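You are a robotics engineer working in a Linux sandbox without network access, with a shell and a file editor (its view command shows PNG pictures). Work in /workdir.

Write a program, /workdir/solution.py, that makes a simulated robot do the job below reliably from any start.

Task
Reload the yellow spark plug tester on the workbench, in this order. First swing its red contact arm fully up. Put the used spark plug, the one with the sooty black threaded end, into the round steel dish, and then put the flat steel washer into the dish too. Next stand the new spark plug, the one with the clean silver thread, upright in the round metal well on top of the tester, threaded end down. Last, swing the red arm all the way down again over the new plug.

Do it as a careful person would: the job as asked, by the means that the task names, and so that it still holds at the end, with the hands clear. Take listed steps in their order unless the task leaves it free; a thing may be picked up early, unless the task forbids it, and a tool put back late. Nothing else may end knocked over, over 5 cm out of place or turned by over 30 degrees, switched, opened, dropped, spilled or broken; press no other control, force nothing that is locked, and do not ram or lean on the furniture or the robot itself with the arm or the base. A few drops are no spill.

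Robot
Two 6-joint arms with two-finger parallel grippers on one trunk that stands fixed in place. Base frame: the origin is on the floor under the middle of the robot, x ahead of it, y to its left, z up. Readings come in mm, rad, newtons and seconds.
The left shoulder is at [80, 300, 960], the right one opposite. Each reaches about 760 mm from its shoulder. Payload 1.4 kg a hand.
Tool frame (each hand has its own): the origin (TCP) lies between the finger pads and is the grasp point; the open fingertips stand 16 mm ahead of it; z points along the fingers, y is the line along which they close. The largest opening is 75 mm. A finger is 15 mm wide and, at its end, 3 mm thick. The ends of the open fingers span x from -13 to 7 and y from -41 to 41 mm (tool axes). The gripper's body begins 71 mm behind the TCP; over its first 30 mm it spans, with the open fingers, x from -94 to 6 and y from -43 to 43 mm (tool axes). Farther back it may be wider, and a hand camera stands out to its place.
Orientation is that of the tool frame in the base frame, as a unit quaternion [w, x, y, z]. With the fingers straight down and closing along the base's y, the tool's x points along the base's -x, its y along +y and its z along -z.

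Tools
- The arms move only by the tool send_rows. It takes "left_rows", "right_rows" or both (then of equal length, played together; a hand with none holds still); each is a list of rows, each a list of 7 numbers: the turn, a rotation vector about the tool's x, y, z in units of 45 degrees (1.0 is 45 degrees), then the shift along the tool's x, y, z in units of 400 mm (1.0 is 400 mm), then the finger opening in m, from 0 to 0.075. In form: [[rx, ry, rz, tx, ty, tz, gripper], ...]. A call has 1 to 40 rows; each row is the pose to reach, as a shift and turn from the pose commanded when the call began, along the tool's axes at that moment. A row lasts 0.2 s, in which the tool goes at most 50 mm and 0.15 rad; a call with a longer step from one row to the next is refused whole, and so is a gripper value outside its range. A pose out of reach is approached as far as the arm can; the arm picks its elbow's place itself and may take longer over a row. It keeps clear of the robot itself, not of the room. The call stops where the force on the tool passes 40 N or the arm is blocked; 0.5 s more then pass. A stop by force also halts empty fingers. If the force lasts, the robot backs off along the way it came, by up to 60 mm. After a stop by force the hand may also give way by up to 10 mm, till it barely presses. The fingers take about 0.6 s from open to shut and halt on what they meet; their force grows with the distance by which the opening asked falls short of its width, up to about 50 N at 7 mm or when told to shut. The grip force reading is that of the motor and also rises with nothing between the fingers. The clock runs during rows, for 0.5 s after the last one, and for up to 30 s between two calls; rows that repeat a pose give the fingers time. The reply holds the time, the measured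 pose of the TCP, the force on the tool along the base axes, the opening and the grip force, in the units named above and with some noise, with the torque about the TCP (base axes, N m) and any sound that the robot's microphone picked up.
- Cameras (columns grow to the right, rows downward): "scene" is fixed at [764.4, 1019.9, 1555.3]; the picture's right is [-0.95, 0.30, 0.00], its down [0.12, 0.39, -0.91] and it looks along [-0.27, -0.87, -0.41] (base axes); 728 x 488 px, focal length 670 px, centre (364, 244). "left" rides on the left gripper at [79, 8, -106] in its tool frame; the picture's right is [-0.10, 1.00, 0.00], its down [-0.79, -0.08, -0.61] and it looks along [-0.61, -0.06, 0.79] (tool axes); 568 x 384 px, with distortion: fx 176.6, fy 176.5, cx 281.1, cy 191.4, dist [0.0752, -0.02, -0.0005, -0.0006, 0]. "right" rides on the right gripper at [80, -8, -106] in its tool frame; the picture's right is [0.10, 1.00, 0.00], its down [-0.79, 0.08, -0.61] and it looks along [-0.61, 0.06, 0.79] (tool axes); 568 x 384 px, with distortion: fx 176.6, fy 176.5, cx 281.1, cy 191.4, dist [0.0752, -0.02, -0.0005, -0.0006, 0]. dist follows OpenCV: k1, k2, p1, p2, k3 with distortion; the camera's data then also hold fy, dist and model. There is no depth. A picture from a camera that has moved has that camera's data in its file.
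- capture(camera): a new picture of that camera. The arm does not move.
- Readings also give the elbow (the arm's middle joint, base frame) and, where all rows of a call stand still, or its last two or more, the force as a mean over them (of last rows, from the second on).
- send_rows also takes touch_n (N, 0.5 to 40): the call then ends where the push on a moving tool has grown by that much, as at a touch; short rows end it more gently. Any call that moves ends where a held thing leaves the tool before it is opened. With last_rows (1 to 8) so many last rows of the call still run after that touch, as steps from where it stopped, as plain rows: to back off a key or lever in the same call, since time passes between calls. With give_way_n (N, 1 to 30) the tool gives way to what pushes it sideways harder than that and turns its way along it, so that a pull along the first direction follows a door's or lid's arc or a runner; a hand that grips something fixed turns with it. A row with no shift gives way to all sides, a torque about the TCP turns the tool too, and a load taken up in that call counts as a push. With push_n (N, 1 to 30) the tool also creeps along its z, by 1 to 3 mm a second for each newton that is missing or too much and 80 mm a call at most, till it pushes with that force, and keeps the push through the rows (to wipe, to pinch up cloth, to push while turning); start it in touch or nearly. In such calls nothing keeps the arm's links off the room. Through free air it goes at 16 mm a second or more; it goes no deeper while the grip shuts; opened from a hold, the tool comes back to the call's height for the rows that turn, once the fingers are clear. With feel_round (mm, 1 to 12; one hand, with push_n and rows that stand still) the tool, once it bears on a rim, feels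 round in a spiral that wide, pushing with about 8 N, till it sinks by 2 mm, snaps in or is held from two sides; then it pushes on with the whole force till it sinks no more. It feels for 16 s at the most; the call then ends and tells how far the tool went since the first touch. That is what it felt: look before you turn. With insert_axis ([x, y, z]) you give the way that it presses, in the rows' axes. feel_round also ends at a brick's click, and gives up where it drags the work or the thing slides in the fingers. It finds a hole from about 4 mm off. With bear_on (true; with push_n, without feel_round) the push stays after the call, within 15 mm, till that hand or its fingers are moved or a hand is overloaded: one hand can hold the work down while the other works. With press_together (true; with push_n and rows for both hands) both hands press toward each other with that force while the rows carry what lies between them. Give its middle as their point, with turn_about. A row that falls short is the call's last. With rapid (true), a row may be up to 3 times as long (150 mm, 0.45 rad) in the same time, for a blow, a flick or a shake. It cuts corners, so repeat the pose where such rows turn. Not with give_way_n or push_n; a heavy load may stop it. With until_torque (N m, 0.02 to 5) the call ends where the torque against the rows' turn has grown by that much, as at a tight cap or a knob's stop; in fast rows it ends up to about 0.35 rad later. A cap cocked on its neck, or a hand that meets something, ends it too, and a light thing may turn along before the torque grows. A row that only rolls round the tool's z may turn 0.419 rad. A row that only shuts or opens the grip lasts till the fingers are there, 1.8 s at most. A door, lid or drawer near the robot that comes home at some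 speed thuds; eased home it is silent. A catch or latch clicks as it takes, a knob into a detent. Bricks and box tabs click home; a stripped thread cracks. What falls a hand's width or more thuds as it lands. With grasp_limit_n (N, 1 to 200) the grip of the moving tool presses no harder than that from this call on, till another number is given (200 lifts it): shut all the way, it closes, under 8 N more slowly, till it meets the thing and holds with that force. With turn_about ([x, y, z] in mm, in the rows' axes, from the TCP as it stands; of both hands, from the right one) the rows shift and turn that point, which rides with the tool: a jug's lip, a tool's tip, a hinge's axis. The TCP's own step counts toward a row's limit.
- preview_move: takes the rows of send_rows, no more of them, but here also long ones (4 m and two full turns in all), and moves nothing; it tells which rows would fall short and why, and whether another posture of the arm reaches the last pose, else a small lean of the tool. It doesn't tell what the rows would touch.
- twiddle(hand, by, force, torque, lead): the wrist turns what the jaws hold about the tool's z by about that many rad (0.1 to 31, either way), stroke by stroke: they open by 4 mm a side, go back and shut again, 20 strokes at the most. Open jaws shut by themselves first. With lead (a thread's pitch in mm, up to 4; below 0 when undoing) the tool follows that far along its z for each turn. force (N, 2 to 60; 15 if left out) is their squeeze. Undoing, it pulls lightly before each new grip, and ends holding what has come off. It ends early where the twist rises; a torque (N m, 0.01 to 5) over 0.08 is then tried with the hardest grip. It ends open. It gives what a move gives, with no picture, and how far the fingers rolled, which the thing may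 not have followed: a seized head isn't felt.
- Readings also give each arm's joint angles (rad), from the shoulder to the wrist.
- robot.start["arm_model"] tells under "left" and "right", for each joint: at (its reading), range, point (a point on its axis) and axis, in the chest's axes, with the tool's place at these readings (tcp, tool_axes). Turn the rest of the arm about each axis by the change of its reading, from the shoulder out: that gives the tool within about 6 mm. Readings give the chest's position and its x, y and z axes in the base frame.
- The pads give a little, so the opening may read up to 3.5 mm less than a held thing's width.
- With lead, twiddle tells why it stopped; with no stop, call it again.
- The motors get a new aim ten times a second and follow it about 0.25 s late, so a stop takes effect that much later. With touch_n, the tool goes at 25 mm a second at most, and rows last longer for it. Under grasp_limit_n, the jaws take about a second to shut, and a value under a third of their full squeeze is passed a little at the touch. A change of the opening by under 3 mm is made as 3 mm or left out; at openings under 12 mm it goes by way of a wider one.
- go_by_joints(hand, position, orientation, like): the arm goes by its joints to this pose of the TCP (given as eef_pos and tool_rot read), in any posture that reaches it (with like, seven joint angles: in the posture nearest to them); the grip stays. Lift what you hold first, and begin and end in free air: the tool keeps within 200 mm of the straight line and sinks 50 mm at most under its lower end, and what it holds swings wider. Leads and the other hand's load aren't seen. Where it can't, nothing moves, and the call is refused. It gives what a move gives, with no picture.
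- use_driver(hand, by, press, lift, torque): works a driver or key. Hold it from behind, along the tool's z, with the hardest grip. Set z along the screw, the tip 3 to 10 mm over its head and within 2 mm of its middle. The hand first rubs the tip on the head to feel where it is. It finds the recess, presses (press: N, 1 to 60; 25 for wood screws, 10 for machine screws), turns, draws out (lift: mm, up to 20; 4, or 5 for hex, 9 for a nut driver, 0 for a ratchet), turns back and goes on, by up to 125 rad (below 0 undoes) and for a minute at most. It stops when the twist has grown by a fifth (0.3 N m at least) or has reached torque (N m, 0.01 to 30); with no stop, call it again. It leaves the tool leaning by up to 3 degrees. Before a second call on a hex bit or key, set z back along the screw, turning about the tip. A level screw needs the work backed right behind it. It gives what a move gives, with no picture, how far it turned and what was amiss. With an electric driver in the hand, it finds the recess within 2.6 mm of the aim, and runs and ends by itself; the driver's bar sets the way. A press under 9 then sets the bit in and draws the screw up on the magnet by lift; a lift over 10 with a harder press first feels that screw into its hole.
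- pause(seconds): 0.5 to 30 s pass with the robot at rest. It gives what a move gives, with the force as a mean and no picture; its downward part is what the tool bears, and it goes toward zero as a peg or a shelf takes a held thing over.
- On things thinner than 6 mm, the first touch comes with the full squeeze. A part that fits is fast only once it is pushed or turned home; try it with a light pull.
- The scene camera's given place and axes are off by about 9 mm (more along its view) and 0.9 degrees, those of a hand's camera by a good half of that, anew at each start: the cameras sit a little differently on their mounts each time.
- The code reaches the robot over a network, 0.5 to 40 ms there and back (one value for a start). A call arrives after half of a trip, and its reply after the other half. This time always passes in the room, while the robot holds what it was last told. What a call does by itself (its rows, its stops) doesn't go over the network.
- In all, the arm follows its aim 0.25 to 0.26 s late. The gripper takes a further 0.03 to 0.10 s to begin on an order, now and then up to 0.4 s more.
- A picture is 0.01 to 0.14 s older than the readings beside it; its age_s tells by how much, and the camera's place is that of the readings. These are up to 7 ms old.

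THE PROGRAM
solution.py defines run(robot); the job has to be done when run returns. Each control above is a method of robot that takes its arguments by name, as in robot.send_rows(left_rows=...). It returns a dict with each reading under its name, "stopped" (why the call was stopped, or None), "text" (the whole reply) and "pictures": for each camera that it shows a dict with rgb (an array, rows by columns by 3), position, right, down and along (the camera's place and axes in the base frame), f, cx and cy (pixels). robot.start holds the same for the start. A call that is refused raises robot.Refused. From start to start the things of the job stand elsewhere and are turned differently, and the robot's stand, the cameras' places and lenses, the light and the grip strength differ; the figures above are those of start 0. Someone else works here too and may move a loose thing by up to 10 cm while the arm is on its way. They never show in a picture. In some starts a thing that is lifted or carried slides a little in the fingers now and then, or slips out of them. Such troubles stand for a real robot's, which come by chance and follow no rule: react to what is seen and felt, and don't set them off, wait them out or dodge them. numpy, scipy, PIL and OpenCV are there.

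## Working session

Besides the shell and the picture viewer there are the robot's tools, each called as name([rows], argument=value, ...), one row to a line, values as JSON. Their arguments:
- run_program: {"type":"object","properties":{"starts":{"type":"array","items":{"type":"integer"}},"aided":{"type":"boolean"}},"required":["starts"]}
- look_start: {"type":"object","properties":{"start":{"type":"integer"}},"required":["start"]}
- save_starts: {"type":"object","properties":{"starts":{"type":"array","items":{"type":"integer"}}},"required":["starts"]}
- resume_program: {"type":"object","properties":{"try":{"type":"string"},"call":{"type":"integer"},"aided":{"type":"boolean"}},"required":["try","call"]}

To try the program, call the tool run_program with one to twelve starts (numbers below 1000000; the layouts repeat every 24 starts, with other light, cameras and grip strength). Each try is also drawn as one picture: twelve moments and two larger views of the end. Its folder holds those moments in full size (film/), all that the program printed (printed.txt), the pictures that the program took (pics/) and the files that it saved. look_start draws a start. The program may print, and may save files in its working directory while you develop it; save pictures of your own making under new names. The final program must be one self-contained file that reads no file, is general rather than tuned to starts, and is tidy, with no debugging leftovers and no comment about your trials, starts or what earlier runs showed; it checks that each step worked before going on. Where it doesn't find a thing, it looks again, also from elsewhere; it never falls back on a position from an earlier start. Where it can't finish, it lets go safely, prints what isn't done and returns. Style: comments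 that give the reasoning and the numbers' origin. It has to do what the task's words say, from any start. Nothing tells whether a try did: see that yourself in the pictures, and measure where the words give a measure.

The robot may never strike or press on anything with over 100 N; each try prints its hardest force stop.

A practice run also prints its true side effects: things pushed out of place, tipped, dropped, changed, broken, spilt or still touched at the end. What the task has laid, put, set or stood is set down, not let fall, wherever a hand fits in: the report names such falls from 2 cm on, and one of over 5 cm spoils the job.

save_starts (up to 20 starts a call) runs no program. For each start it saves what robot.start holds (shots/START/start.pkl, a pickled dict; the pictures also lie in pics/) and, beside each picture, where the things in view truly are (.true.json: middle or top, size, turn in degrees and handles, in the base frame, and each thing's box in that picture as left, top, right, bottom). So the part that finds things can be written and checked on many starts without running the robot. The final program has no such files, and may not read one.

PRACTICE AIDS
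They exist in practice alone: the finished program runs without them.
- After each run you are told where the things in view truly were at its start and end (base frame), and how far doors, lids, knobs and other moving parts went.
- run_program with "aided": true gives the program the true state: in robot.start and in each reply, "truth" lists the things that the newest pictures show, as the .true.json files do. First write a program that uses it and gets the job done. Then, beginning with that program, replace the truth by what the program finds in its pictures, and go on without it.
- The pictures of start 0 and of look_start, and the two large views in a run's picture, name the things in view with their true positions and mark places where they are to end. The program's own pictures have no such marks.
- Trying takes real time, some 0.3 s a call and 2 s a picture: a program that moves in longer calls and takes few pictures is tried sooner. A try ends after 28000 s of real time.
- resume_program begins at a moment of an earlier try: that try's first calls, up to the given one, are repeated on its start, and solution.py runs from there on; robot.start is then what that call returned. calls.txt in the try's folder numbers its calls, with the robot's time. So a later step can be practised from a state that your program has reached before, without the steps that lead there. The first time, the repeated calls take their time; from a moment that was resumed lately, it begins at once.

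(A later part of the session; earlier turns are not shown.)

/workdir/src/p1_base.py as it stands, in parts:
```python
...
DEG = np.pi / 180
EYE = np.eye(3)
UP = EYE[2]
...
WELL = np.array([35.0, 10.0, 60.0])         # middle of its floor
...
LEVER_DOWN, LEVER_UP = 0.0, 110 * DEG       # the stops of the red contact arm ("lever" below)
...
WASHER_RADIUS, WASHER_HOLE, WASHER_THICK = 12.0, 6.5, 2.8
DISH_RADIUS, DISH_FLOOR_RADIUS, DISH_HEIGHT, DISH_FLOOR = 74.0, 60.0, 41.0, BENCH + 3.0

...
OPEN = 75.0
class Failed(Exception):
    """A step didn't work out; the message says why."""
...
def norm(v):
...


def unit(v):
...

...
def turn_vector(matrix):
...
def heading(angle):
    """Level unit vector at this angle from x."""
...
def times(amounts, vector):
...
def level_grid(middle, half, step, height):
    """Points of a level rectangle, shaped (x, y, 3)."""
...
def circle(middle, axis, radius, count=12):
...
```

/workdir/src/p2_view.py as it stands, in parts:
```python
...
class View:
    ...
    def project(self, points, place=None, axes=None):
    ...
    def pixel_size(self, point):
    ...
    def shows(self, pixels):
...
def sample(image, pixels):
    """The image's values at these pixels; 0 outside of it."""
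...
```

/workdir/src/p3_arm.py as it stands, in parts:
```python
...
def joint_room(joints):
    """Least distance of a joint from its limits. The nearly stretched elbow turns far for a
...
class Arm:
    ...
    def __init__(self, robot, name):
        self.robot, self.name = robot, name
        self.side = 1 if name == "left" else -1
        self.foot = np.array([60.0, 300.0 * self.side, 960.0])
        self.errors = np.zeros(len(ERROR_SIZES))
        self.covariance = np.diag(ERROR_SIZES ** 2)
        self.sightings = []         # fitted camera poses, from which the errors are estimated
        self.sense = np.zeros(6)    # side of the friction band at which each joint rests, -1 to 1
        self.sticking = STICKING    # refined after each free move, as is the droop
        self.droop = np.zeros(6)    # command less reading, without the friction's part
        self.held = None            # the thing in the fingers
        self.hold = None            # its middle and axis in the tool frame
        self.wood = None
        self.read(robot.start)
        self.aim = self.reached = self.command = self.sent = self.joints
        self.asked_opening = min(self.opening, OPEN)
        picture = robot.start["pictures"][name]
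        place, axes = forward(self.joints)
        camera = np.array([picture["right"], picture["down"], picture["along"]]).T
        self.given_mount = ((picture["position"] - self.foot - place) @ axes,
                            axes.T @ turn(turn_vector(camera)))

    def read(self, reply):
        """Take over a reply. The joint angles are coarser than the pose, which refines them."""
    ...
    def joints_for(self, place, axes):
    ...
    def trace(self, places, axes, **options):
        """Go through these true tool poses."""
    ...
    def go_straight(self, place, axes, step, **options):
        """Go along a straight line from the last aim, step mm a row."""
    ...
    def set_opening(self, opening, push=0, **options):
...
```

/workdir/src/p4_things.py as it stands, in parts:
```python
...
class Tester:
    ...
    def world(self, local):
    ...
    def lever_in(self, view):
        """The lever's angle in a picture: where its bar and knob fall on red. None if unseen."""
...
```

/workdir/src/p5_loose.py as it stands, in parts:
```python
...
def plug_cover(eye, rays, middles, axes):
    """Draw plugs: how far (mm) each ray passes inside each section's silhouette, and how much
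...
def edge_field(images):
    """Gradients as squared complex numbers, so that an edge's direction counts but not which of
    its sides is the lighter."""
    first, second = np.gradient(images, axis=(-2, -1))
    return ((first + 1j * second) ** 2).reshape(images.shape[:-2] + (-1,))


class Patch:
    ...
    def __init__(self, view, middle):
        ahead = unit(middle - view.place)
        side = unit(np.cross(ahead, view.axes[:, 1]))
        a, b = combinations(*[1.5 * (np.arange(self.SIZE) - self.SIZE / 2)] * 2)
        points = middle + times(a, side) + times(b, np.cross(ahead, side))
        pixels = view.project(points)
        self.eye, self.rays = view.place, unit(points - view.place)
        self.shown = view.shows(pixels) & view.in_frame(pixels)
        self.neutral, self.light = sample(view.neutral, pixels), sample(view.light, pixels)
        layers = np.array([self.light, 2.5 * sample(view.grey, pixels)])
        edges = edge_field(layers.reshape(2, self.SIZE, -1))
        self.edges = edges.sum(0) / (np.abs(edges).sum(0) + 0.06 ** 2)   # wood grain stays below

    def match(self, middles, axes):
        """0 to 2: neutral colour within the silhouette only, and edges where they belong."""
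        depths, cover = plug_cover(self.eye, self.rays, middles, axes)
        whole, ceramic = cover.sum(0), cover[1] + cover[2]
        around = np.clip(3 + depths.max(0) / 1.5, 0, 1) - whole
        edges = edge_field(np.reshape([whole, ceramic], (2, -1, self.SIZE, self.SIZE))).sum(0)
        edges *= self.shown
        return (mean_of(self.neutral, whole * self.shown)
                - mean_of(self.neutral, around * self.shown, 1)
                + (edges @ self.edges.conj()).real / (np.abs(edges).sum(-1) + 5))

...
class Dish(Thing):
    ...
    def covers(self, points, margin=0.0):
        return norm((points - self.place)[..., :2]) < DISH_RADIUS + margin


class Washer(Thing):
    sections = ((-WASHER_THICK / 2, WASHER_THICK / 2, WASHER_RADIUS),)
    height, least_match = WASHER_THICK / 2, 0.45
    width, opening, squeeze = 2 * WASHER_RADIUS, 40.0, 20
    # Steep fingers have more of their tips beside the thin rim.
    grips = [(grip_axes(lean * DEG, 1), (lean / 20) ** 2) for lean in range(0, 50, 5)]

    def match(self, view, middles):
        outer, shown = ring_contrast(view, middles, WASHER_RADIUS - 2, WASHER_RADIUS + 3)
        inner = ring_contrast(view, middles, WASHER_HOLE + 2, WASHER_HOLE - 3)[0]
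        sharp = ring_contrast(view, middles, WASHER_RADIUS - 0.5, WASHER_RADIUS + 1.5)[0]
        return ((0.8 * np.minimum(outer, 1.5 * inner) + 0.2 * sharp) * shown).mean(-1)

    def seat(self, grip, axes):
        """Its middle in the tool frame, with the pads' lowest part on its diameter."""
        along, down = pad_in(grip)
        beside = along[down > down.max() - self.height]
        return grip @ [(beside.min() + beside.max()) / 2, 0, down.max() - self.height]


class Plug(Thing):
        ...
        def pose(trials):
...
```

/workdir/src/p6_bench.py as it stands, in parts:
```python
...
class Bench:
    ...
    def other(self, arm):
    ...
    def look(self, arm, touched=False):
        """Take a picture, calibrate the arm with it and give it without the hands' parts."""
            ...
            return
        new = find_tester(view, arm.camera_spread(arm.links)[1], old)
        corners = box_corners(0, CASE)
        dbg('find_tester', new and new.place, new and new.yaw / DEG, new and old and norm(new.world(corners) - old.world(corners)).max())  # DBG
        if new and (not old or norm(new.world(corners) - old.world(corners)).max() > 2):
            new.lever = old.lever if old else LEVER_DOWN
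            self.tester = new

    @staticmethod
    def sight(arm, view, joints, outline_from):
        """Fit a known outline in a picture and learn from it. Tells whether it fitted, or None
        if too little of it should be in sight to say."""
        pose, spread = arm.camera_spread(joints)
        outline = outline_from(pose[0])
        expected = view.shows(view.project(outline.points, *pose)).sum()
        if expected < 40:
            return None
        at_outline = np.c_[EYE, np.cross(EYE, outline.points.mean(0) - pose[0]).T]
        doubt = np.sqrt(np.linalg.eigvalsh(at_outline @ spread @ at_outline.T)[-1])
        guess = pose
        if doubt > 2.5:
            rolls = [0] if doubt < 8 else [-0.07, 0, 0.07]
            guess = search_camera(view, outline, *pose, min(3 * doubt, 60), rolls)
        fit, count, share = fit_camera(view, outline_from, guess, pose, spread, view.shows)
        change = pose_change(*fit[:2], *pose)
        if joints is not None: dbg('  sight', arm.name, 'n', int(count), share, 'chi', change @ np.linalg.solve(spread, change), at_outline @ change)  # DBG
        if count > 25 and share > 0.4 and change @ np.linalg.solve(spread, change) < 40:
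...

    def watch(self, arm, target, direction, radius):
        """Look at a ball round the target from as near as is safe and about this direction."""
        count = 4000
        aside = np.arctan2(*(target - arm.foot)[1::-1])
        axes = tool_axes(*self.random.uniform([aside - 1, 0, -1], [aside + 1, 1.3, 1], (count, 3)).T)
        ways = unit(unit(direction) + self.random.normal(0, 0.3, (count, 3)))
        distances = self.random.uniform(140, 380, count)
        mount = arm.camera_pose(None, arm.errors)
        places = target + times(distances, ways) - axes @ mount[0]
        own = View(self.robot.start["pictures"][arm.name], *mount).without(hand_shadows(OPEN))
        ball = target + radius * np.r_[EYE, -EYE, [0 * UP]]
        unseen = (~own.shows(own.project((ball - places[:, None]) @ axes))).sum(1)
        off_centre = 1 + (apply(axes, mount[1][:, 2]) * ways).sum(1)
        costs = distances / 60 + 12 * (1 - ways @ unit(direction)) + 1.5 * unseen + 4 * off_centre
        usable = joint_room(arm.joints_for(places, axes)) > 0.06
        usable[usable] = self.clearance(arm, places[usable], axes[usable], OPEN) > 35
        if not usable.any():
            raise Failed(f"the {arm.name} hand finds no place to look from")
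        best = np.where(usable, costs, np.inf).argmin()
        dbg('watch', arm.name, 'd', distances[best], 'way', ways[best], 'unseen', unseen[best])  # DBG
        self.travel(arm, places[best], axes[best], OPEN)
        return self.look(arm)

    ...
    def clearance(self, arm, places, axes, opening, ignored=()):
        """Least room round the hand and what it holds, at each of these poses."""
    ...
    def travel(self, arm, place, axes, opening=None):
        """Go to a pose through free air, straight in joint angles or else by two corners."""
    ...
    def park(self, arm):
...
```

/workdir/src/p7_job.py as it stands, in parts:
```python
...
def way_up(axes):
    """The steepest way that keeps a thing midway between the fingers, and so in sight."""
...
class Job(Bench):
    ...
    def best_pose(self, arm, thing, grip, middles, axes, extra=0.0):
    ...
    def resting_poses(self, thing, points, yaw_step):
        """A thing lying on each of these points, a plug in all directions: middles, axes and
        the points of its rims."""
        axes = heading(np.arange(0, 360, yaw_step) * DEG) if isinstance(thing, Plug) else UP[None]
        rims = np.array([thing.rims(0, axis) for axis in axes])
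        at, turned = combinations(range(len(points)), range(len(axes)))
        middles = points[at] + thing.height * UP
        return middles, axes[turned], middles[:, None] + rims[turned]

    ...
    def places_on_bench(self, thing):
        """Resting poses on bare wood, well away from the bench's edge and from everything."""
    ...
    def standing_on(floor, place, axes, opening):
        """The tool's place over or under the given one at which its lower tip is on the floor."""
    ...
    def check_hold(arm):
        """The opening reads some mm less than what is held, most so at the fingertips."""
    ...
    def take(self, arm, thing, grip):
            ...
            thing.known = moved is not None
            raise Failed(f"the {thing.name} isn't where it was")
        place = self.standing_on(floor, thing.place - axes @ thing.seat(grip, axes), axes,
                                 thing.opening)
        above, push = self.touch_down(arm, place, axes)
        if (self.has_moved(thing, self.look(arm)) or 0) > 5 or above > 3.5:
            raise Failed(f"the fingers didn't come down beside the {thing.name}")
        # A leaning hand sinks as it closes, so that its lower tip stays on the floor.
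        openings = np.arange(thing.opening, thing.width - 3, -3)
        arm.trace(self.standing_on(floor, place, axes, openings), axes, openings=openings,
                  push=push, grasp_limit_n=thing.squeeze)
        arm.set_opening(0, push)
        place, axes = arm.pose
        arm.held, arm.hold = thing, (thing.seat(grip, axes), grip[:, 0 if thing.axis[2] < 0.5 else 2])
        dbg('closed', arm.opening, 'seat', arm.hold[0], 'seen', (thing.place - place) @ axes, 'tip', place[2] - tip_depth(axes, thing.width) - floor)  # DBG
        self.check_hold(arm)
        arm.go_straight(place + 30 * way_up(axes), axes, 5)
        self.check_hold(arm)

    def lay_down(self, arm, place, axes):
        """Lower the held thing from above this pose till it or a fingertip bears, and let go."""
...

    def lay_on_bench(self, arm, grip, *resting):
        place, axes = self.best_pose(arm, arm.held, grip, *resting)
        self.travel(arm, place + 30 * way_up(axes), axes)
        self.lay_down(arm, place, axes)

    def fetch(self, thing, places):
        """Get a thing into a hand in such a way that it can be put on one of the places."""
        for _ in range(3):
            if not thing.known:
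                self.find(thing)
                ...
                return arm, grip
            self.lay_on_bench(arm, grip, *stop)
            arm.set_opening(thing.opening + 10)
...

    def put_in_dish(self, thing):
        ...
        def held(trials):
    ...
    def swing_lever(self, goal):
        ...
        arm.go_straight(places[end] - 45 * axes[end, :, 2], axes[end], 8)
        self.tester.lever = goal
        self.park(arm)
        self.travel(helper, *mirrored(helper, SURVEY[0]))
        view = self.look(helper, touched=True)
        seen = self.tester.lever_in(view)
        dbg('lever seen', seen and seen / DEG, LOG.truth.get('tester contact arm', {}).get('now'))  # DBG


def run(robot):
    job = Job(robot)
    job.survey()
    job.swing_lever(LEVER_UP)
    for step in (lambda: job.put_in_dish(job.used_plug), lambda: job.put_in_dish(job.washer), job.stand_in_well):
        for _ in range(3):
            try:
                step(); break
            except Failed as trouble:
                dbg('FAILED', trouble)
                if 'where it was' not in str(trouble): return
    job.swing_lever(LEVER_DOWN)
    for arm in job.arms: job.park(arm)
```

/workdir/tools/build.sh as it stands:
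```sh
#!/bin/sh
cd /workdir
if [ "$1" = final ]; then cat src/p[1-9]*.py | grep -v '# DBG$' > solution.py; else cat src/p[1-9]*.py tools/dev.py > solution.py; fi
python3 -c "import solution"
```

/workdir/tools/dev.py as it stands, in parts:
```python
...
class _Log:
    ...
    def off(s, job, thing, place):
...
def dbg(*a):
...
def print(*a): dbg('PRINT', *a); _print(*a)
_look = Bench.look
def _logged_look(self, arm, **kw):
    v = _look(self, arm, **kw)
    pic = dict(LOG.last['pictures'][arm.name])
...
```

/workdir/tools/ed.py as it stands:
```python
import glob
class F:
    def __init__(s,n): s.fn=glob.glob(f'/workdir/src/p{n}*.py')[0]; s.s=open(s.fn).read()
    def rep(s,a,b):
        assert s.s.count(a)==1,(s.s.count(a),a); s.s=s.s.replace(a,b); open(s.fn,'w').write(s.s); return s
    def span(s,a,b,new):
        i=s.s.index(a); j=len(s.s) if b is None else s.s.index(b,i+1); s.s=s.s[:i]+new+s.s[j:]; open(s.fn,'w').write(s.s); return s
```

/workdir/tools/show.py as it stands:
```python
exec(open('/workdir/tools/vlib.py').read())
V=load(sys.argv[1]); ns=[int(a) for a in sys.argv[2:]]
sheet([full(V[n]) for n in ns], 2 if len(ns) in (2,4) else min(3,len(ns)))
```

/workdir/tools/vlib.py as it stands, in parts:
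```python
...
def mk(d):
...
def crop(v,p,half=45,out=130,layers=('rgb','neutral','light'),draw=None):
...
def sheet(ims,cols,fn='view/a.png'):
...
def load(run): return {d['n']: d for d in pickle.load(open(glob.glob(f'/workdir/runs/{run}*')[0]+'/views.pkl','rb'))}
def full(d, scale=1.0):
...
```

View /workdir/view/a.png

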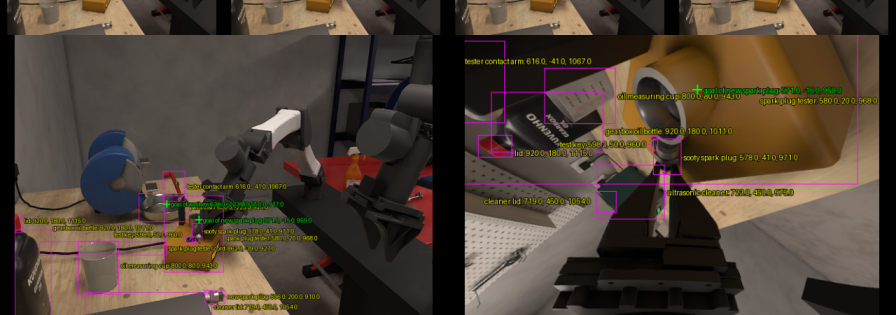

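```bash
cd /workdir && python3 -c "
import cv2,numpy as np
f=cv2.imread('runs/012_start3/film.png')
c=f[700:900,860:1060][::-1,::-1]
import pickle
V={d['n']:d for d in pickle.load(open('runs/012_start3/views.pkl','rb'))}
im=np.asarray(V[40]['pic']['rgb'])[::-1,::-1,::-1][100:292,188:380]
cv2.imwrite('view/a.png', np.hstack([cv2.resize(np.clip(x*1.6,0,255).astype(np.uint8),(480,480),interpolation=cv2.INTER_CUBIC) for x in (im,c)]))
"; cat runs/012_start3/printed.txt | tail -5 | cut -c1-600
```

```text
(no output)
```

View /workdir/view/a.png

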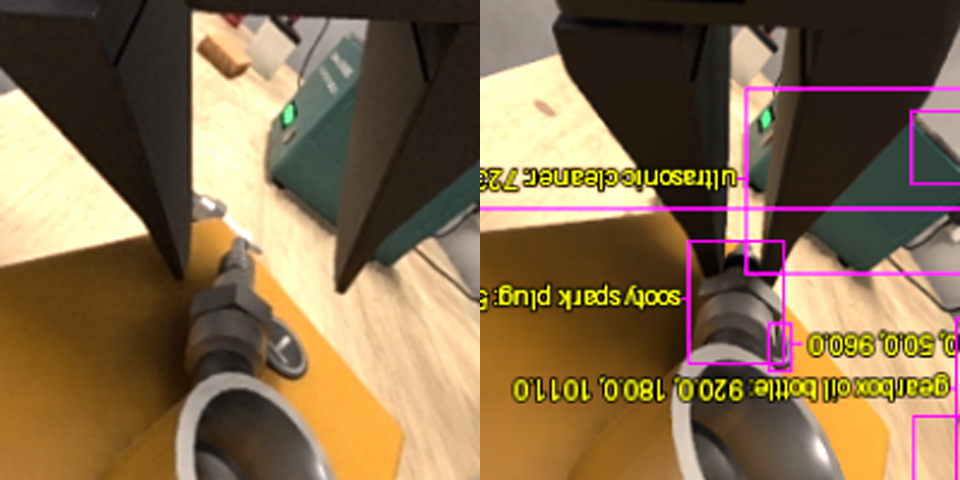

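```bash
cd /workdir && cat > /tmp/e.py <<'EOF'
exec(open('/workdir/tools/ed.py').read())
F(3).rep('''        self.hold = None            # its middle and axis in the tool frame
''','''        self.hold = None            # its middle and axis in the tool frame
        self.grip = None            # see grip_axes
''')
f=F(7)
f.rep('''        openings = np.arange(thing.opening, thing.width - 3, -3)
        arm.trace(self.standing_on(floor, place, axes, openings), axes, openings=openings,
                  push=push, grasp_limit_n=thing.squeeze)
        arm.set_opening(0, push)
        place, axes = arm.pose
''','''        openings = np.arange(thing.opening, thing.width + 2, -4)
        arm.trace(self.standing_on(floor, place, axes, openings - 4), axes, openings=openings,
                  push=push, grasp_limit_n=thing.squeeze)
        dbg('  closing', arm.pose[0] - self.standing_on(floor, place, axes, thing.width), turn_vector(arm.pose[1].T @ axes) / DEG)  # DBG
        arm.set_opening(0, push)
        place, axes = arm.pose
        arm.grip = grip
''')
f.rep('''        self.check_hold(arm)
        arm.go_straight(place + 30 * way_up(axes), axes, 5)
        self.check_hold(arm)
''','''        self.check_hold(arm)
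        arm.go_straight(place + 30 * way_up(axes), axes, 5)
        self.look(arm); dbg('lifted', arm.opening, 'off', LOG.off(self, thing, thing.place))  # DBG
        self.check_hold(arm)
''')
f.rep('''    def lay_on_bench(self, arm, grip, *resting):
        place, axes = self.best_pose(arm, arm.held, grip, *resting)''','''    def lay_on_bench(self, arm, *resting):
        place, axes = self.best_pose(arm, arm.held, arm.grip, *resting)''')
f.rep('self.lay_on_bench(arm, grip, *stop)','self.lay_on_bench(arm, *stop)')
f.span('''        self.tester.lever = goal
        self.park(arm)''',None,'''        self.tester.lever = goal
        self.park(arm)
        if abs(self.measure_lever() - goal) > 7 * DEG:
            raise Failed("the red arm isn't at its stop")

    def measure_lever(self):
        """Look at the lever, and at the tester too, as that may have slid under the hand."""
        for arm, height in zip(self.arms[::-1] * 2, (0.7, 0.7, 1.5, 1.5)):
            self.park(self.other(arm))
            view = self.watch(arm, self.tester.world(WELL), [-1, 0.4 * arm.side, height], 95, True)
            angle = self.tester.lever_in(view)
            dbg('lever seen', angle and angle / DEG, LOG.truth.get('tester contact arm', {}).get('now'))  # DBG
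            if angle is not None:
                self.tester.lever = np.clip(angle, LEVER_DOWN, LEVER_UP)
                return self.tester.lever
        raise Failed("the red arm isn't to be seen")

    # -- Mishaps
    def back_off(self, arm):
        """Leave close quarters by the way that has the most room."""
        place, axes = arm.pose
        if self.clearance(arm, place, axes, arm.opening) > 20:
            return
        ways = unit([UP, UP - axes[:, 2], -axes[:, 2], UP - EYE[0]])
        places = place + np.arange(10, 51, 10)[:, None, None] * ways
        room = self.clearance(arm, places, axes, arm.opening).clip(None, 20).sum(0)
        reachable = joint_room(arm.joints_for(places, axes)).min(0) > -0.03
        arm.trace(places[:, np.where(reachable, room, -np.inf).argmax()], axes)

    def recover(self):
        """Free both hands after a mishap; what one still holds is laid on the bench."""
        for arm in self.arms:
            if arm.held and arm.opening < 2.5:
                arm.held.known, arm.held = False, None
            if not arm.held and arm.asked_opening < 25:
                arm.set_opening(arm.opening + 22)
            self.back_off(arm)
        for arm in self.arms:
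            if thing := arm.held:
                self.park(self.other(arm))
                self.lay_on_bench(arm, *self.places_on_bench(thing))


def run(robot):
    job = Job(robot)
    steps = [("look the bench over", job.survey),
             ("swing the red arm up", lambda: job.swing_lever(LEVER_UP)),
             ("put the used plug into the dish", lambda: job.put_in_dish(job.used_plug)),
             ("put the washer into the dish", lambda: job.put_in_dish(job.washer)),
             ("stand the new plug in the well", job.stand_in_well),
             ("swing the red arm down", lambda: job.swing_lever(LEVER_DOWN))]
    for name, step in steps:
        for _ in range(3):
            try:
                step(); break
            except Failed as trouble:
                dbg('FAILED', trouble)
                job.recover()
    for arm in job.arms: job.park(arm)
''')
F(6).rep('''    def watch(self, arm, target, direction, radius):''','''    def watch(self, arm, target, direction, radius, touched=False):''').rep('''        self.travel(arm, places[best], axes[best], OPEN)
        return self.look(arm)''','''        self.travel(arm, places[best], axes[best], OPEN)
        return self.look(arm, touched)''')
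EOF
python3 /tmp/e.py && sh tools/build.sh && cat > tools/log.sh <<'EOF'
#!/bin/sh
# usage: log.sh NNN [from-call] [to-call]
grep -v "sight\|plug?\|travel" /workdir/runs/$1_*/dbg.txt | awk -v a=${2:-0} -v b=${3:-9999} '{n=substr($1,2)+0; if(n>=a&&n<=b)print}' | sed 's/  */ /g; s/\[ /[/g; s/ (tilt 0)//; s/; the commanded pose.*//' | cut -c1-170
EOF
chmod +x tools/log.sh
```

```text
(no output)
```

run_program(starts=[3], aided=true)

```text
start 3: the program crashed; ended at 82 s after 31 calls; force stops 0; side effects: none; picture: runs/013_start3/film.png
truly, at the start (base frame, mm): tester contact arm middle [571.0, -15.0, 1035.0], turned to -4.0 degrees (shut 0.0, open 110.0); sooty spark plug middle [571.0, 40.0, 970.0], turned -180.0 degrees; parts dish middle [630.0, -223.0, 921.0], turned 17.0 degrees; washer middle [479.0, -187.0, 901.0], turned -176.0 degrees; new spark plug middle [596.0, 200.0, 910.0], turned 90.0 degrees; tester well top [571.0, -15.0, 959.0], turned 150.0 degrees; cleaner start key middle [634.0, 395.0, 944.0], slid to -0.0 (shut 0.0, open 2.0); test key middle [598.0, 50.0, 960.0], slid to -0.0 (shut 0.0, open 2.0); spark plug tester middle [580.0, 20.0, 968.0], turned -120.0 degrees; ultrasonic cleaner middle [723.0, 450.0, 975.0], turned -90.0 degrees; right workbench drawer middle [647.0, -29.0, 778.0], slid to 0.0 (shut 0.0, open 415.0); bench grinder wheels middle [760.0, -360.0, 1025.0], turned to 0.0 degrees (shut 0.0, open 180.0); cleaner lid middle [719.0, 450.0, 1054.0], turned to -0.0 degrees (shut 0.0, open 105.0); sanding block middle [540.0, 670.0, 915.0], turned -100.0 degrees
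truly, at the end (base frame, mm): tester contact arm middle [615.0, -41.0, 1067.0], turned to 110.0 degrees (shut 0.0, open 110.0); sooty spark plug middle [571.0, 40.0, 970.0], turned -180.0 degrees; parts dish middle [630.0, -223.0, 921.0], turned 17.0 degrees; washer middle [479.0, -187.0, 901.0], turned -176.0 degrees; new spark plug middle [596.0, 200.0, 910.0], turned 90.0 degrees; tester well top [571.0, -15.0, 959.0], turned 150.0 degrees; spark plug tester middle [580.0, 20.0, 968.0], turned -120.0 degrees; test key middle [598.0, 50.0, 960.0], slid to -0.0 (shut 0.0, open 2.0); oil measuring cup middle [800.0, 80.0, 943.0], turned 180.0 degrees; cleaner start key middle [634.0, 395.0, 944.0], slid to -0.0 (shut 0.0, open 2.0); spark plug tester cord middle [862.0, -39.0, 927.0]; bench grinder switch middle [685.0, -360.0, 928.0], turned to -7.0 degrees (shut -7.0, open 7.0); bench grinder wheels middle [760.0, -360.0, 1025.0], turned to 0.0 degrees (shut 0.0, open 180.0); cleaner lid middle [719.0, 450.0, 1054.0], turned to -0.0 degrees (shut 0.0, open 105.0); sanding block middle [540.0, 670.0, 915.0], turned -100.0 degrees; ultrasonic cleaner middle [723.0, 450.0, 975.0], turned -90.0 degrees
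truly, parts that move: tester contact arm turns from 0 (shut) to 110 (open) degrees: -4 at the start, -4 to 110 on the way, 110 at the end; cleaner start key slides from 0 (shut) to 2 (open) mm: -0 at the start, -0 to -0 on the way, -0 at the end; test key slides from 0 (shut) to 2 (open) mm: -0 at the start, -0 to -0 on the way, -0 at the end; right workbench drawer slides from 0 (shut) to 415 (open) mm: 0 at the start, 0 to 0 on the way, 0 at the end; bench grinder wheels turns from 0 (shut) to 180 (open) degrees: 0 at the start, 0 to 0 on the way, 0 at the end; cleaner lid turns from 0 (shut) to 105 (open) degrees: -0 at the start, -0 to -0 on the way, -0 at the end; bench grinder switch turns from -7 (shut) to 7 (open) degrees: -7 at the start, -7 to -7 on the way, -7 at the end
Traceback (most recent call last):
  File "solution.py", line 1701, in run
    try: _run(LOG)
         ~~~~^^^^^
  File "solution.py", line 1650, in run
    step(); break
    ~~~~^^
  File "solution.py", line 1642, in <lambda>
    ("swing the red arm up", lambda: job.swing_lever(LEVER_UP)),
                                     ~~~~~~~~~~~~~~~^^^^^^^^^^
  File "solution.py", line 1598, in swing_lever
    if abs(self.measure_lever() - goal) > 7 * DEG:
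           ~~~~~~~~~~~~~~~~~~^^
  File "solution.py", line 1605, in measure_lever
    view = self.watch(arm, self.tester.world(WELL), [-1, 0.4 * arm.side, height], 95, True)
  File "solution.py", line 1109, in watch
    return self.look(arm, touched)
           ~~~~~~~~~^^^^^^^^^^^^^^
TypeError: _logged_look() takes 2 positional arguments but 3 were given
```

```bash
cd /workdir && sed -i 's/def _logged_look(self, arm, \*\*kw):/def _logged_look(self, arm, *a, **kw):/; s/v = _look(self, arm, \*\*kw)/v = _look(self, arm, *a, **kw)/' tools/dev.py && sh tools/build.sh
```

```text
(no output)
```

run_program(starts=[3], aided=true)

```text
start 3: the program ran to its end; ended at 234 s after 110 calls; force stops 0; side effects: none; picture: runs/014_start3/film.png
truly, at the start (base frame, mm): tester contact arm middle [571.0, -15.0, 1035.0], turned to -4.0 degrees (shut 0.0, open 110.0); sooty spark plug middle [571.0, 40.0, 970.0], turned -180.0 degrees; parts dish middle [630.0, -223.0, 921.0], turned 17.0 degrees; washer middle [479.0, -187.0, 901.0], turned -176.0 degrees; new spark plug middle [596.0, 200.0, 910.0], turned 90.0 degrees; tester well top [571.0, -15.0, 959.0], turned 150.0 degrees; cleaner start key middle [634.0, 395.0, 944.0], slid to -0.0 (shut 0.0, open 2.0); test key middle [598.0, 50.0, 960.0], slid to -0.0 (shut 0.0, open 2.0); spark plug tester middle [580.0, 20.0, 968.0], turned -120.0 degrees; ultrasonic cleaner middle [723.0, 450.0, 975.0], turned -90.0 degrees; right workbench drawer middle [647.0, -29.0, 778.0], slid to 0.0 (shut 0.0, open 415.0); bench grinder wheels middle [760.0, -360.0, 1025.0], turned to 0.0 degrees (shut 0.0, open 180.0); cleaner lid middle [719.0, 450.0, 1054.0], turned to -0.0 degrees (shut 0.0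, open 105.0); sanding block middle [540.0, 670.0, 915.0], turned -100.0 degrees
truly, at the end (base frame, mm): tester contact arm middle [571.0, -15.0, 1035.0], turned to -4.0 degrees (shut 0.0, open 110.0); sooty spark plug middle [635.0, -240.0, 924.0], turned 30.0 degrees; parts dish middle [630.0, -223.0, 921.0], turned 17.0 degrees; washer middle [594.0, -223.0, 915.0], turned -167.0 degrees; new spark plug middle [596.0, 200.0, 910.0], turned 90.0 degrees; tester well top [572.0, -16.0, 959.0], turned 150.0 degrees; cleaner start key middle [634.0, 395.0, 944.0], slid to -0.0 (shut 0.0, open 2.0); bench grinder switch middle [685.0, -360.0, 928.0], turned to -7.0 degrees (shut -7.0, open 7.0); test key middle [598.0, 50.0, 960.0], slid to -0.0 (shut 0.0, open 2.0); cleaner lid middle [719.0, 450.0, 1054.0], turned to -0.0 degrees (shut 0.0, open 105.0); ultrasonic cleaner middle [723.0, 450.0, 975.0], turned -90.0 degrees; spark plug tester middle [580.0, 20.0, 968.0], turned -120.0 degrees
truly, parts that move: tester contact arm turns from 0 (shut) to 110 (open) degrees: -4 at the start, -4 to 110 on the way, -4 at the end; cleaner start key slides from 0 (shut) to 2 (open) mm: -0 at the start, -0 to -0 on the way, -0 at the end; test key slides from 0 (shut) to 2 (open) mm: -0 at the start, -0 to -0 on the way, -0 at the end; right workbench drawer slides from 0 (shut) to 415 (open) mm: 0 at the start, 0 to 0 on the way, 0 at the end; bench grinder wheels turns from 0 (shut) to 180 (open) degrees: 0 at the start, 0 to 0 on the way, 0 at the end; cleaner lid turns from 0 (shut) to 105 (open) degrees: -0 at the start, -0 to -0 on the way, -0 at the end; bench grinder switch turns from -7 (shut) to 7 (open) degrees: -7 at the start, -7 to -7 on the way, -7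 at the end
```

```bash
cd /workdir && tools/log.sh 014 28
```

```text
[30] watch right d 214.73 way [-0.8 -0.3 0.5] unseen 0
[32] find_tester [587.7 10.9 900. ] 240.38 0.73
[32] lever seen 115.23 110.00
[32] plan used plug first 1.00 last 0.25 direct 4.24 relayed 11.16
[32] take used plug right grip 25.00 1.00
[32] pose right cost 2.25 [573.9 34.2 979.5] z [5.7 4. -7.2] lean -37.50 room 0.15
[34] spot used plug 1.01 [579.2 30.9 970.5] off [0.2 0.3 0.5] (tilt 90)
[38] down 0.70 0.06 [-0.6 1. -0.1]
[39] down 1.40 -0.07 [-0.6 1.1 -0.4]
[40] spot used plug 0.00 None off 
[40] spot used plug 0.00 None off 
[41] closing [1. 2.5 1.3] [-0.3 0.4 0. ]
[42] closed 11.10 seat [8.3 0. 8.7] seen [10. 1.1 7.2] tip 0.20
[44] lifted 11.10 off [-0.6 2.8 1.5] (tilt 93)
[44] pose right cost 0.81 [637.7 -256.2 924. ] z [5.1 -1.9 -8.4] lean 22.50 room 0.17
[46] spot dish 0.63 [638.6 -237.4 941. ] off [-0.4 -5.2 20. ]
[50] down 0.70 12.29 [7.7 0.7 12.1]
[51] down 1.40 12.14 [7.9 0.8 11.8]
[52] down 2.20 11.82 [7.9 1. 11.5]
[53] down 3.00 11.45 [7.9 1. 11.1]
[57] watch right d 195.24 way [-0.6 -0.3 0.8] unseen 0
[59] plan washer first 0.25 last 3.70 direct 5.95 relayed 11.15
[59] take washer right grip 30.00 1.00
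[59] pose right cost 0.00 [483.8 -196.6 917.4] z [5. 0. -8.7] lean 0.00 room 0.34
[61] spot washer 0.97 [488.3 -197.5 901.4] off [0.5 -0.8 0.4]
[65] down 0.70 2.45 [-0.8 -0.6 1.5]
[66] down 1.40 1.45 [-1.2 -0.5 1.4]
[67] spot washer 0.95 [489.2 -197.3 901.4] off [1.4 -0.6 0.4]
[68] closing [-0.8 -1.5 1.1] [-0.1 0. -0.4]
[69] closed 22.90 seat [5. 0. 15.5] seen [3.9 2.4 17.1] tip 0.77
[71] lifted 22.90 off [0.1 -1. 0.9]
[71] pose right cost 1.28 [599.2 -237.4 920.4] z [5. 0. -8.7] lean 0.00 room 0.18
[73] spot dish 0.69 [638.9 -232.8 941. ] off [-0.1 -0.6 20. ]
[77] down 0.70 12.33 [5.6 0.9 12. ]
[78] down 1.40 12.02 [5.6 0.8 11.4]
[79] down 2.20 11.41 [5.4 0.9 11.2]
[80] down 3.00 11.23 [5.6 0.9 10.9]
[84] watch right d 201.31 way [-0.6 -0.1 0.8] unseen 0
[86] plan new plug first 1.72 last 0.01 direct inf relayed 8.59
[86] stop [540. 200. 910.5] [0. 1. 0.]
[87] take new plug left grip 35.00 1.00
[87] pose left cost 0.06 [608.9 191.7 917.1] z [5.7 -0.1 -8.2] lean 0.00 room 0.19
[89] spot new plug 0.78 [604.2 191.9 910.5] off [0.8 1.2 0.5] (tilt 90)
[89] spot new plug 0.76 [605.4 193. 910.5] off [2. 2.3 0.5] (tilt 90)
[89] FAILED the new plug isn't where it was
[89] watch left d 159.23 way [-0.7 0.2 0.7] unseen 0
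[91] spot new plug 0.99 [602.4 192. 910.5] off [-1. 1.2 0.5] (tilt 90)
[91] plan new plug first 1.73 last 0.01 direct inf relayed 8.61
[91] stop [540. 200. 910.5] [0. 1. 0.]
[91] take new plug left grip 35.00 1.00
[91] pose left cost 0.07 [609.8 191.9 917.1] z [5.7 -0. -8.2] lean 0.00 room 0.19
[93] spot new plug 0.64 [600.4 189.4 910.5] off [-3. -1.3 0.5] (tilt 90)
[93] spot new plug 0.77 [604.4 193. 910.5] off [1. 2.3 0.5] (tilt 90)
[93] FAILED the new plug isn't where it was
[93] watch left d 164.60 way [-0.7 -0. 0.7] unseen 0
[95] spot new plug 0.92 [603.8 191. 910.5] off [0.4 0.3 0.5] (tilt 90)
[95] plan new plug first 1.74 last 0.01 direct inf relayed 8.63
[95] stop [540. 200. 910.5] [0. 1. 0.]
[95] take new plug left grip 35.00 1.00
[95] pose left cost 0.09 [610.5 192.1 918.1] z [5.8 -1. -8.1] lean -7.50 room 0.20
[97] spot new plug 0.66 [611.8 188.7 910.5] off [8.4 -2. 0.5] (tilt 90)
[97] spot new plug 0.78 [603.2 190.9 910.5] off [-0.2 0.2 0.5] (tilt 90)
[97] FAILED the new plug isn't where it was
[97] knob left 65.00 75.00 0.14
[97] knob right 80.00 85.00 0.10
[103] knob grip 13.70 [-0.3 0.3 1.7]
[104] swung 13.70 [0.3 0. 10.9]
[105] SOUND heard: thud
[107] watch right d 204.97 way [-0.7 -0.6 0.4] unseen 0
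[109] find_tester None None None
[109] lever seen -3.40 -4.00
[110] cpu 30.27
```

```bash
cd /workdir && python3 tools/show.py 014 56 85 89 109
```

```text
Traceback (most recent call last):
  File "/workdir/tools/show.py", line 3, in <module>
    sheet([full(V[n]) for n in ns], 2 if len(ns) in (2,4) else min(3,len(ns)))
                ~^^^
KeyError: 56
```

View /workdir/view/a.png

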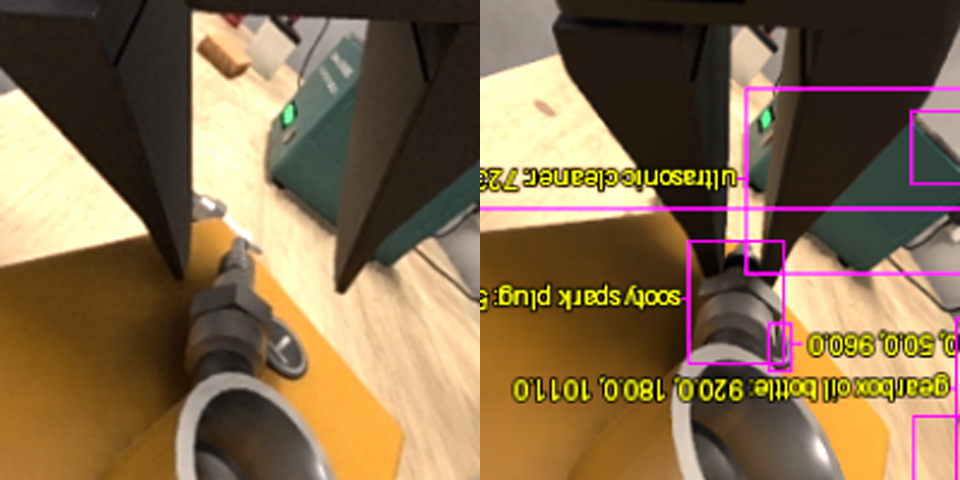

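```bash
cd /workdir && cat > tools/show.py <<'EOF'
exec(open('/workdir/tools/vlib.py').read())
V=load(sys.argv[1]); ns=[min(V,key=lambda n:abs(n-int(a)-0.1)) for a in sys.argv[2:]]
sheet([full(V[n]) for n in ns], 2 if len(ns) in (2,4) else min(3,len(ns)))
EOF
python3 tools/show.py 014 57 86 89 109
```

```text
(no output)
```

View /workdir/view/a.png

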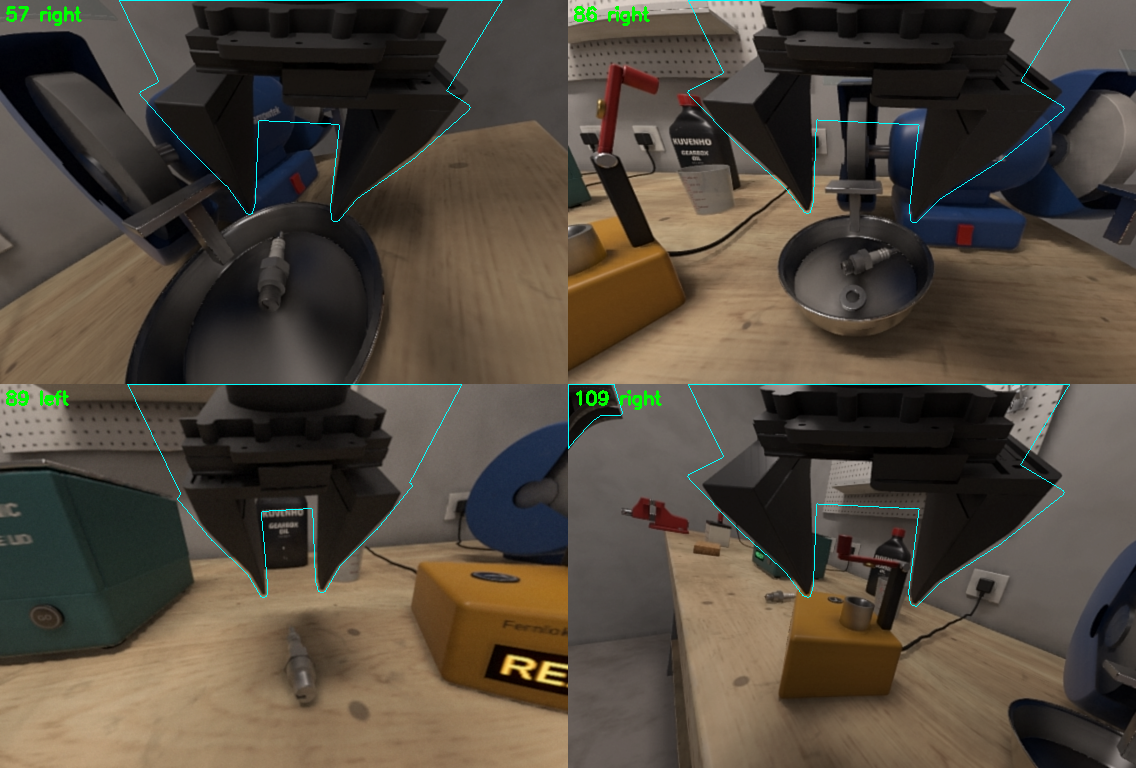

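```bash
cd /workdir && cat > /tmp/t.py <<'EOF'
exec(open('/workdir/tools/vlib.py').read())
V=load('014'); print(sorted(V))
ims=[]
for n in (57,59,73,84,86):
    d=V[n]; v=mk(d); c=d['mine']['dish']*[1,1,0]
    draw=np.vstack([circle(c+914*UP,UP,60,60),circle(c+941*UP,UP,74,60)])
    size=int(45/v.pixel_size(c+914*UP))|1
    l8=np.clip((v.light+3)*60,0,255).astype(np.uint8)
    v.neutral=np.clip(np.abs(l8.astype(np.float32)-cv2.medianBlur(l8,size))/60/0.2-0.3,0,1)
    ims.append(crop(v,c+920*UP,70,190,draw=draw,layers=('rgb','neutral')))
sheet(ims,3)
EOF
python3 /tmp/t.py
```

```text
[4, 6, 8, 10, 13, 15, 17, 19, 22, 32, 34, 40, 44, 46, 57, 59, 61, 67, 71, 73, 84, 86, 89, 91, 93, 95, 97, 99, 109]
```

View /workdir/view/a.png

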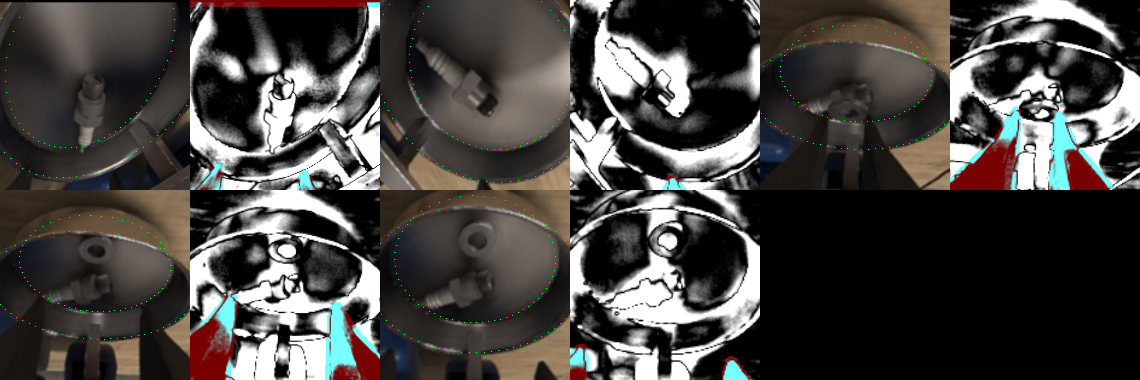

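```bash
cd /workdir && cat > /tmp/e.py <<'EOF'
exec(open('/workdir/tools/ed.py').read())
F(1).rep('BENCH + 3.0','BENCH + 14.0')
f=F(5)
f.rep('''    return ((first + 1j * second) ** 2).reshape(images.shape[:-2] + (-1,))''','''    return (first + 1j * second) ** 2''')
f.rep('''        edges = edge_field(layers.reshape(2, self.SIZE, -1))
''','''        edges = edge_field(layers.reshape(2, self.SIZE, -1)).reshape(2, -1)
''')
f.rep('''        edges *= self.shown
''','''        edges = edges.reshape(whole.shape) * self.shown
''')
f.rep('''        return norm((points - self.place)[..., :2]) < DISH_RADIUS + margin
''','''        return norm((points - self.place)[..., :2]) < DISH_RADIUS + margin

    def best_inside(self, view, thing):
        """Score, middle and axis of a thing's best match on the dish's floor. Steel on steel
        shows only by its edges; they are correlated with those of a drawing."""
        grid = level_grid(self.place, (72, 72), 1, DISH_FLOOR + thing.height)
        pixels, rays = view.project(grid), unit(grid - view.place)
        at_rim, at_floor = (grid + times((height - grid[..., 2]) / rays[..., 2], rays)
                            for height in (self.place[2], DISH_FLOOR))
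        shown = (view.shows(pixels) & self.covers(at_rim, -4)
                 & self.covers(at_floor, DISH_FLOOR_RADIUS - DISH_RADIUS + 3))
        edges = edge_field(sample(view.light, pixels))
        edges = shown * edges / (np.abs(edges) + 0.035 ** 2)
        axes = thing.lying_axes(6)
        drawn = edge_field(thing.drawn(view.place, grid, grid[72, 72], axes))
        scores = np.fft.ifft2(np.fft.fft2(edges) * np.fft.fft2(drawn).conj()).real
        scores = np.fft.fftshift(scores, (1, 2)) / np.abs(drawn).sum((1, 2), keepdims=True)
        best, x, y = np.unravel_index(scores.argmax(), scores.shape)
        return scores.max(), grid[x, y], axes[best]
''')
f.rep('''    def seat(self, grip, axes):
        """Its middle in the tool frame, with the pads' lowest''','''    @staticmethod
    def lying_axes(step):
        return UP[None]

    @staticmethod
    def drawn(eye, grid, middle, axes):
        radius = norm(grid - middle)[None]
        return np.clip(0.5 + np.minimum(WASHER_RADIUS - radius, radius - WASHER_HOLE) / 1.5, 0, 1)

    def seat(self, grip, axes):
        """Its middle in the tool frame, with the pads' lowest''')
f.rep('''    def seat(self, grip, axes):
        """Its middle in the tool frame when the fingers''','''    @staticmethod
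    def lying_axes(step):
        return heading(np.arange(0, 360, step) * DEG)

    @staticmethod
    def drawn(eye, grid, middle, axes):
        cover = plug_cover(eye, unit(grid - eye).reshape(-1, 3), middle[None], axes)[1]
        return cover.sum(0).reshape((-1,) + grid.shape[:2])

    def seat(self, grip, axes):
        """Its middle in the tool frame when the fingers''')
F(7).rep('''        axes = heading(np.arange(0, 360, yaw_step) * DEG) if isinstance(thing, Plug) else UP[None]
''','''        axes = thing.lying_axes(yaw_step)
''')
EOF
python3 /tmp/e.py; cat > tools/indish.py <<'EOF'
exec(open('/workdir/tools/vlib.py').read())
for run in sys.argv[1:]:
  V=load(run)
  for n,d in V.items():
    if d['mine']['dish'] is None: continue
    v=mk(d); dish=Dish('d'); dish.place=d['mine']['dish']*[1,1,0]+941*UP
    if norm(v.place-dish.place)>300 or not v.shows(v.project(dish.place[None]))[0]: continue
    out=f"{run} {n} d{norm(v.place-dish.place):.0f} up{unit(v.place-dish.place)[2]:.2f}"
    for t in (Plug('used plug',True),Washer('washer')):
        t0=time.time(); s,p,a=dish.best_inside(v,t); m=d['mine'][t.name]
        out+=f" | {s:.2f} "+(f"in, off {norm((p-m)[:2]):.0f}" if m is not None and dish.covers(m) and m[2]<935 else "absent")
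    print(out)
EOF
python3 tools/indish.py 014
```

```text
014 17 d263 up0.66 | 0.25 absent | 0.17 absent
014 46 d135 up0.64 | 0.35 absent | 0.23 absent
014 57 d134 up0.65 | 0.63 in, off 3 | 0.27 absent
014 59 d180 up0.70 | 0.47 in, off 1 | 0.34 absent
014 67 d268 up0.09 | 0.00 in, off 95 | 0.00 absent
014 73 d171 up0.48 | 0.29 in, off 2 | 0.31 absent
014 84 d170 up0.47 | 0.43 in, off 4 | 0.67 in, off 3
014 86 d197 up0.60 | 0.56 in, off 3 | 0.62 in, off 2
```

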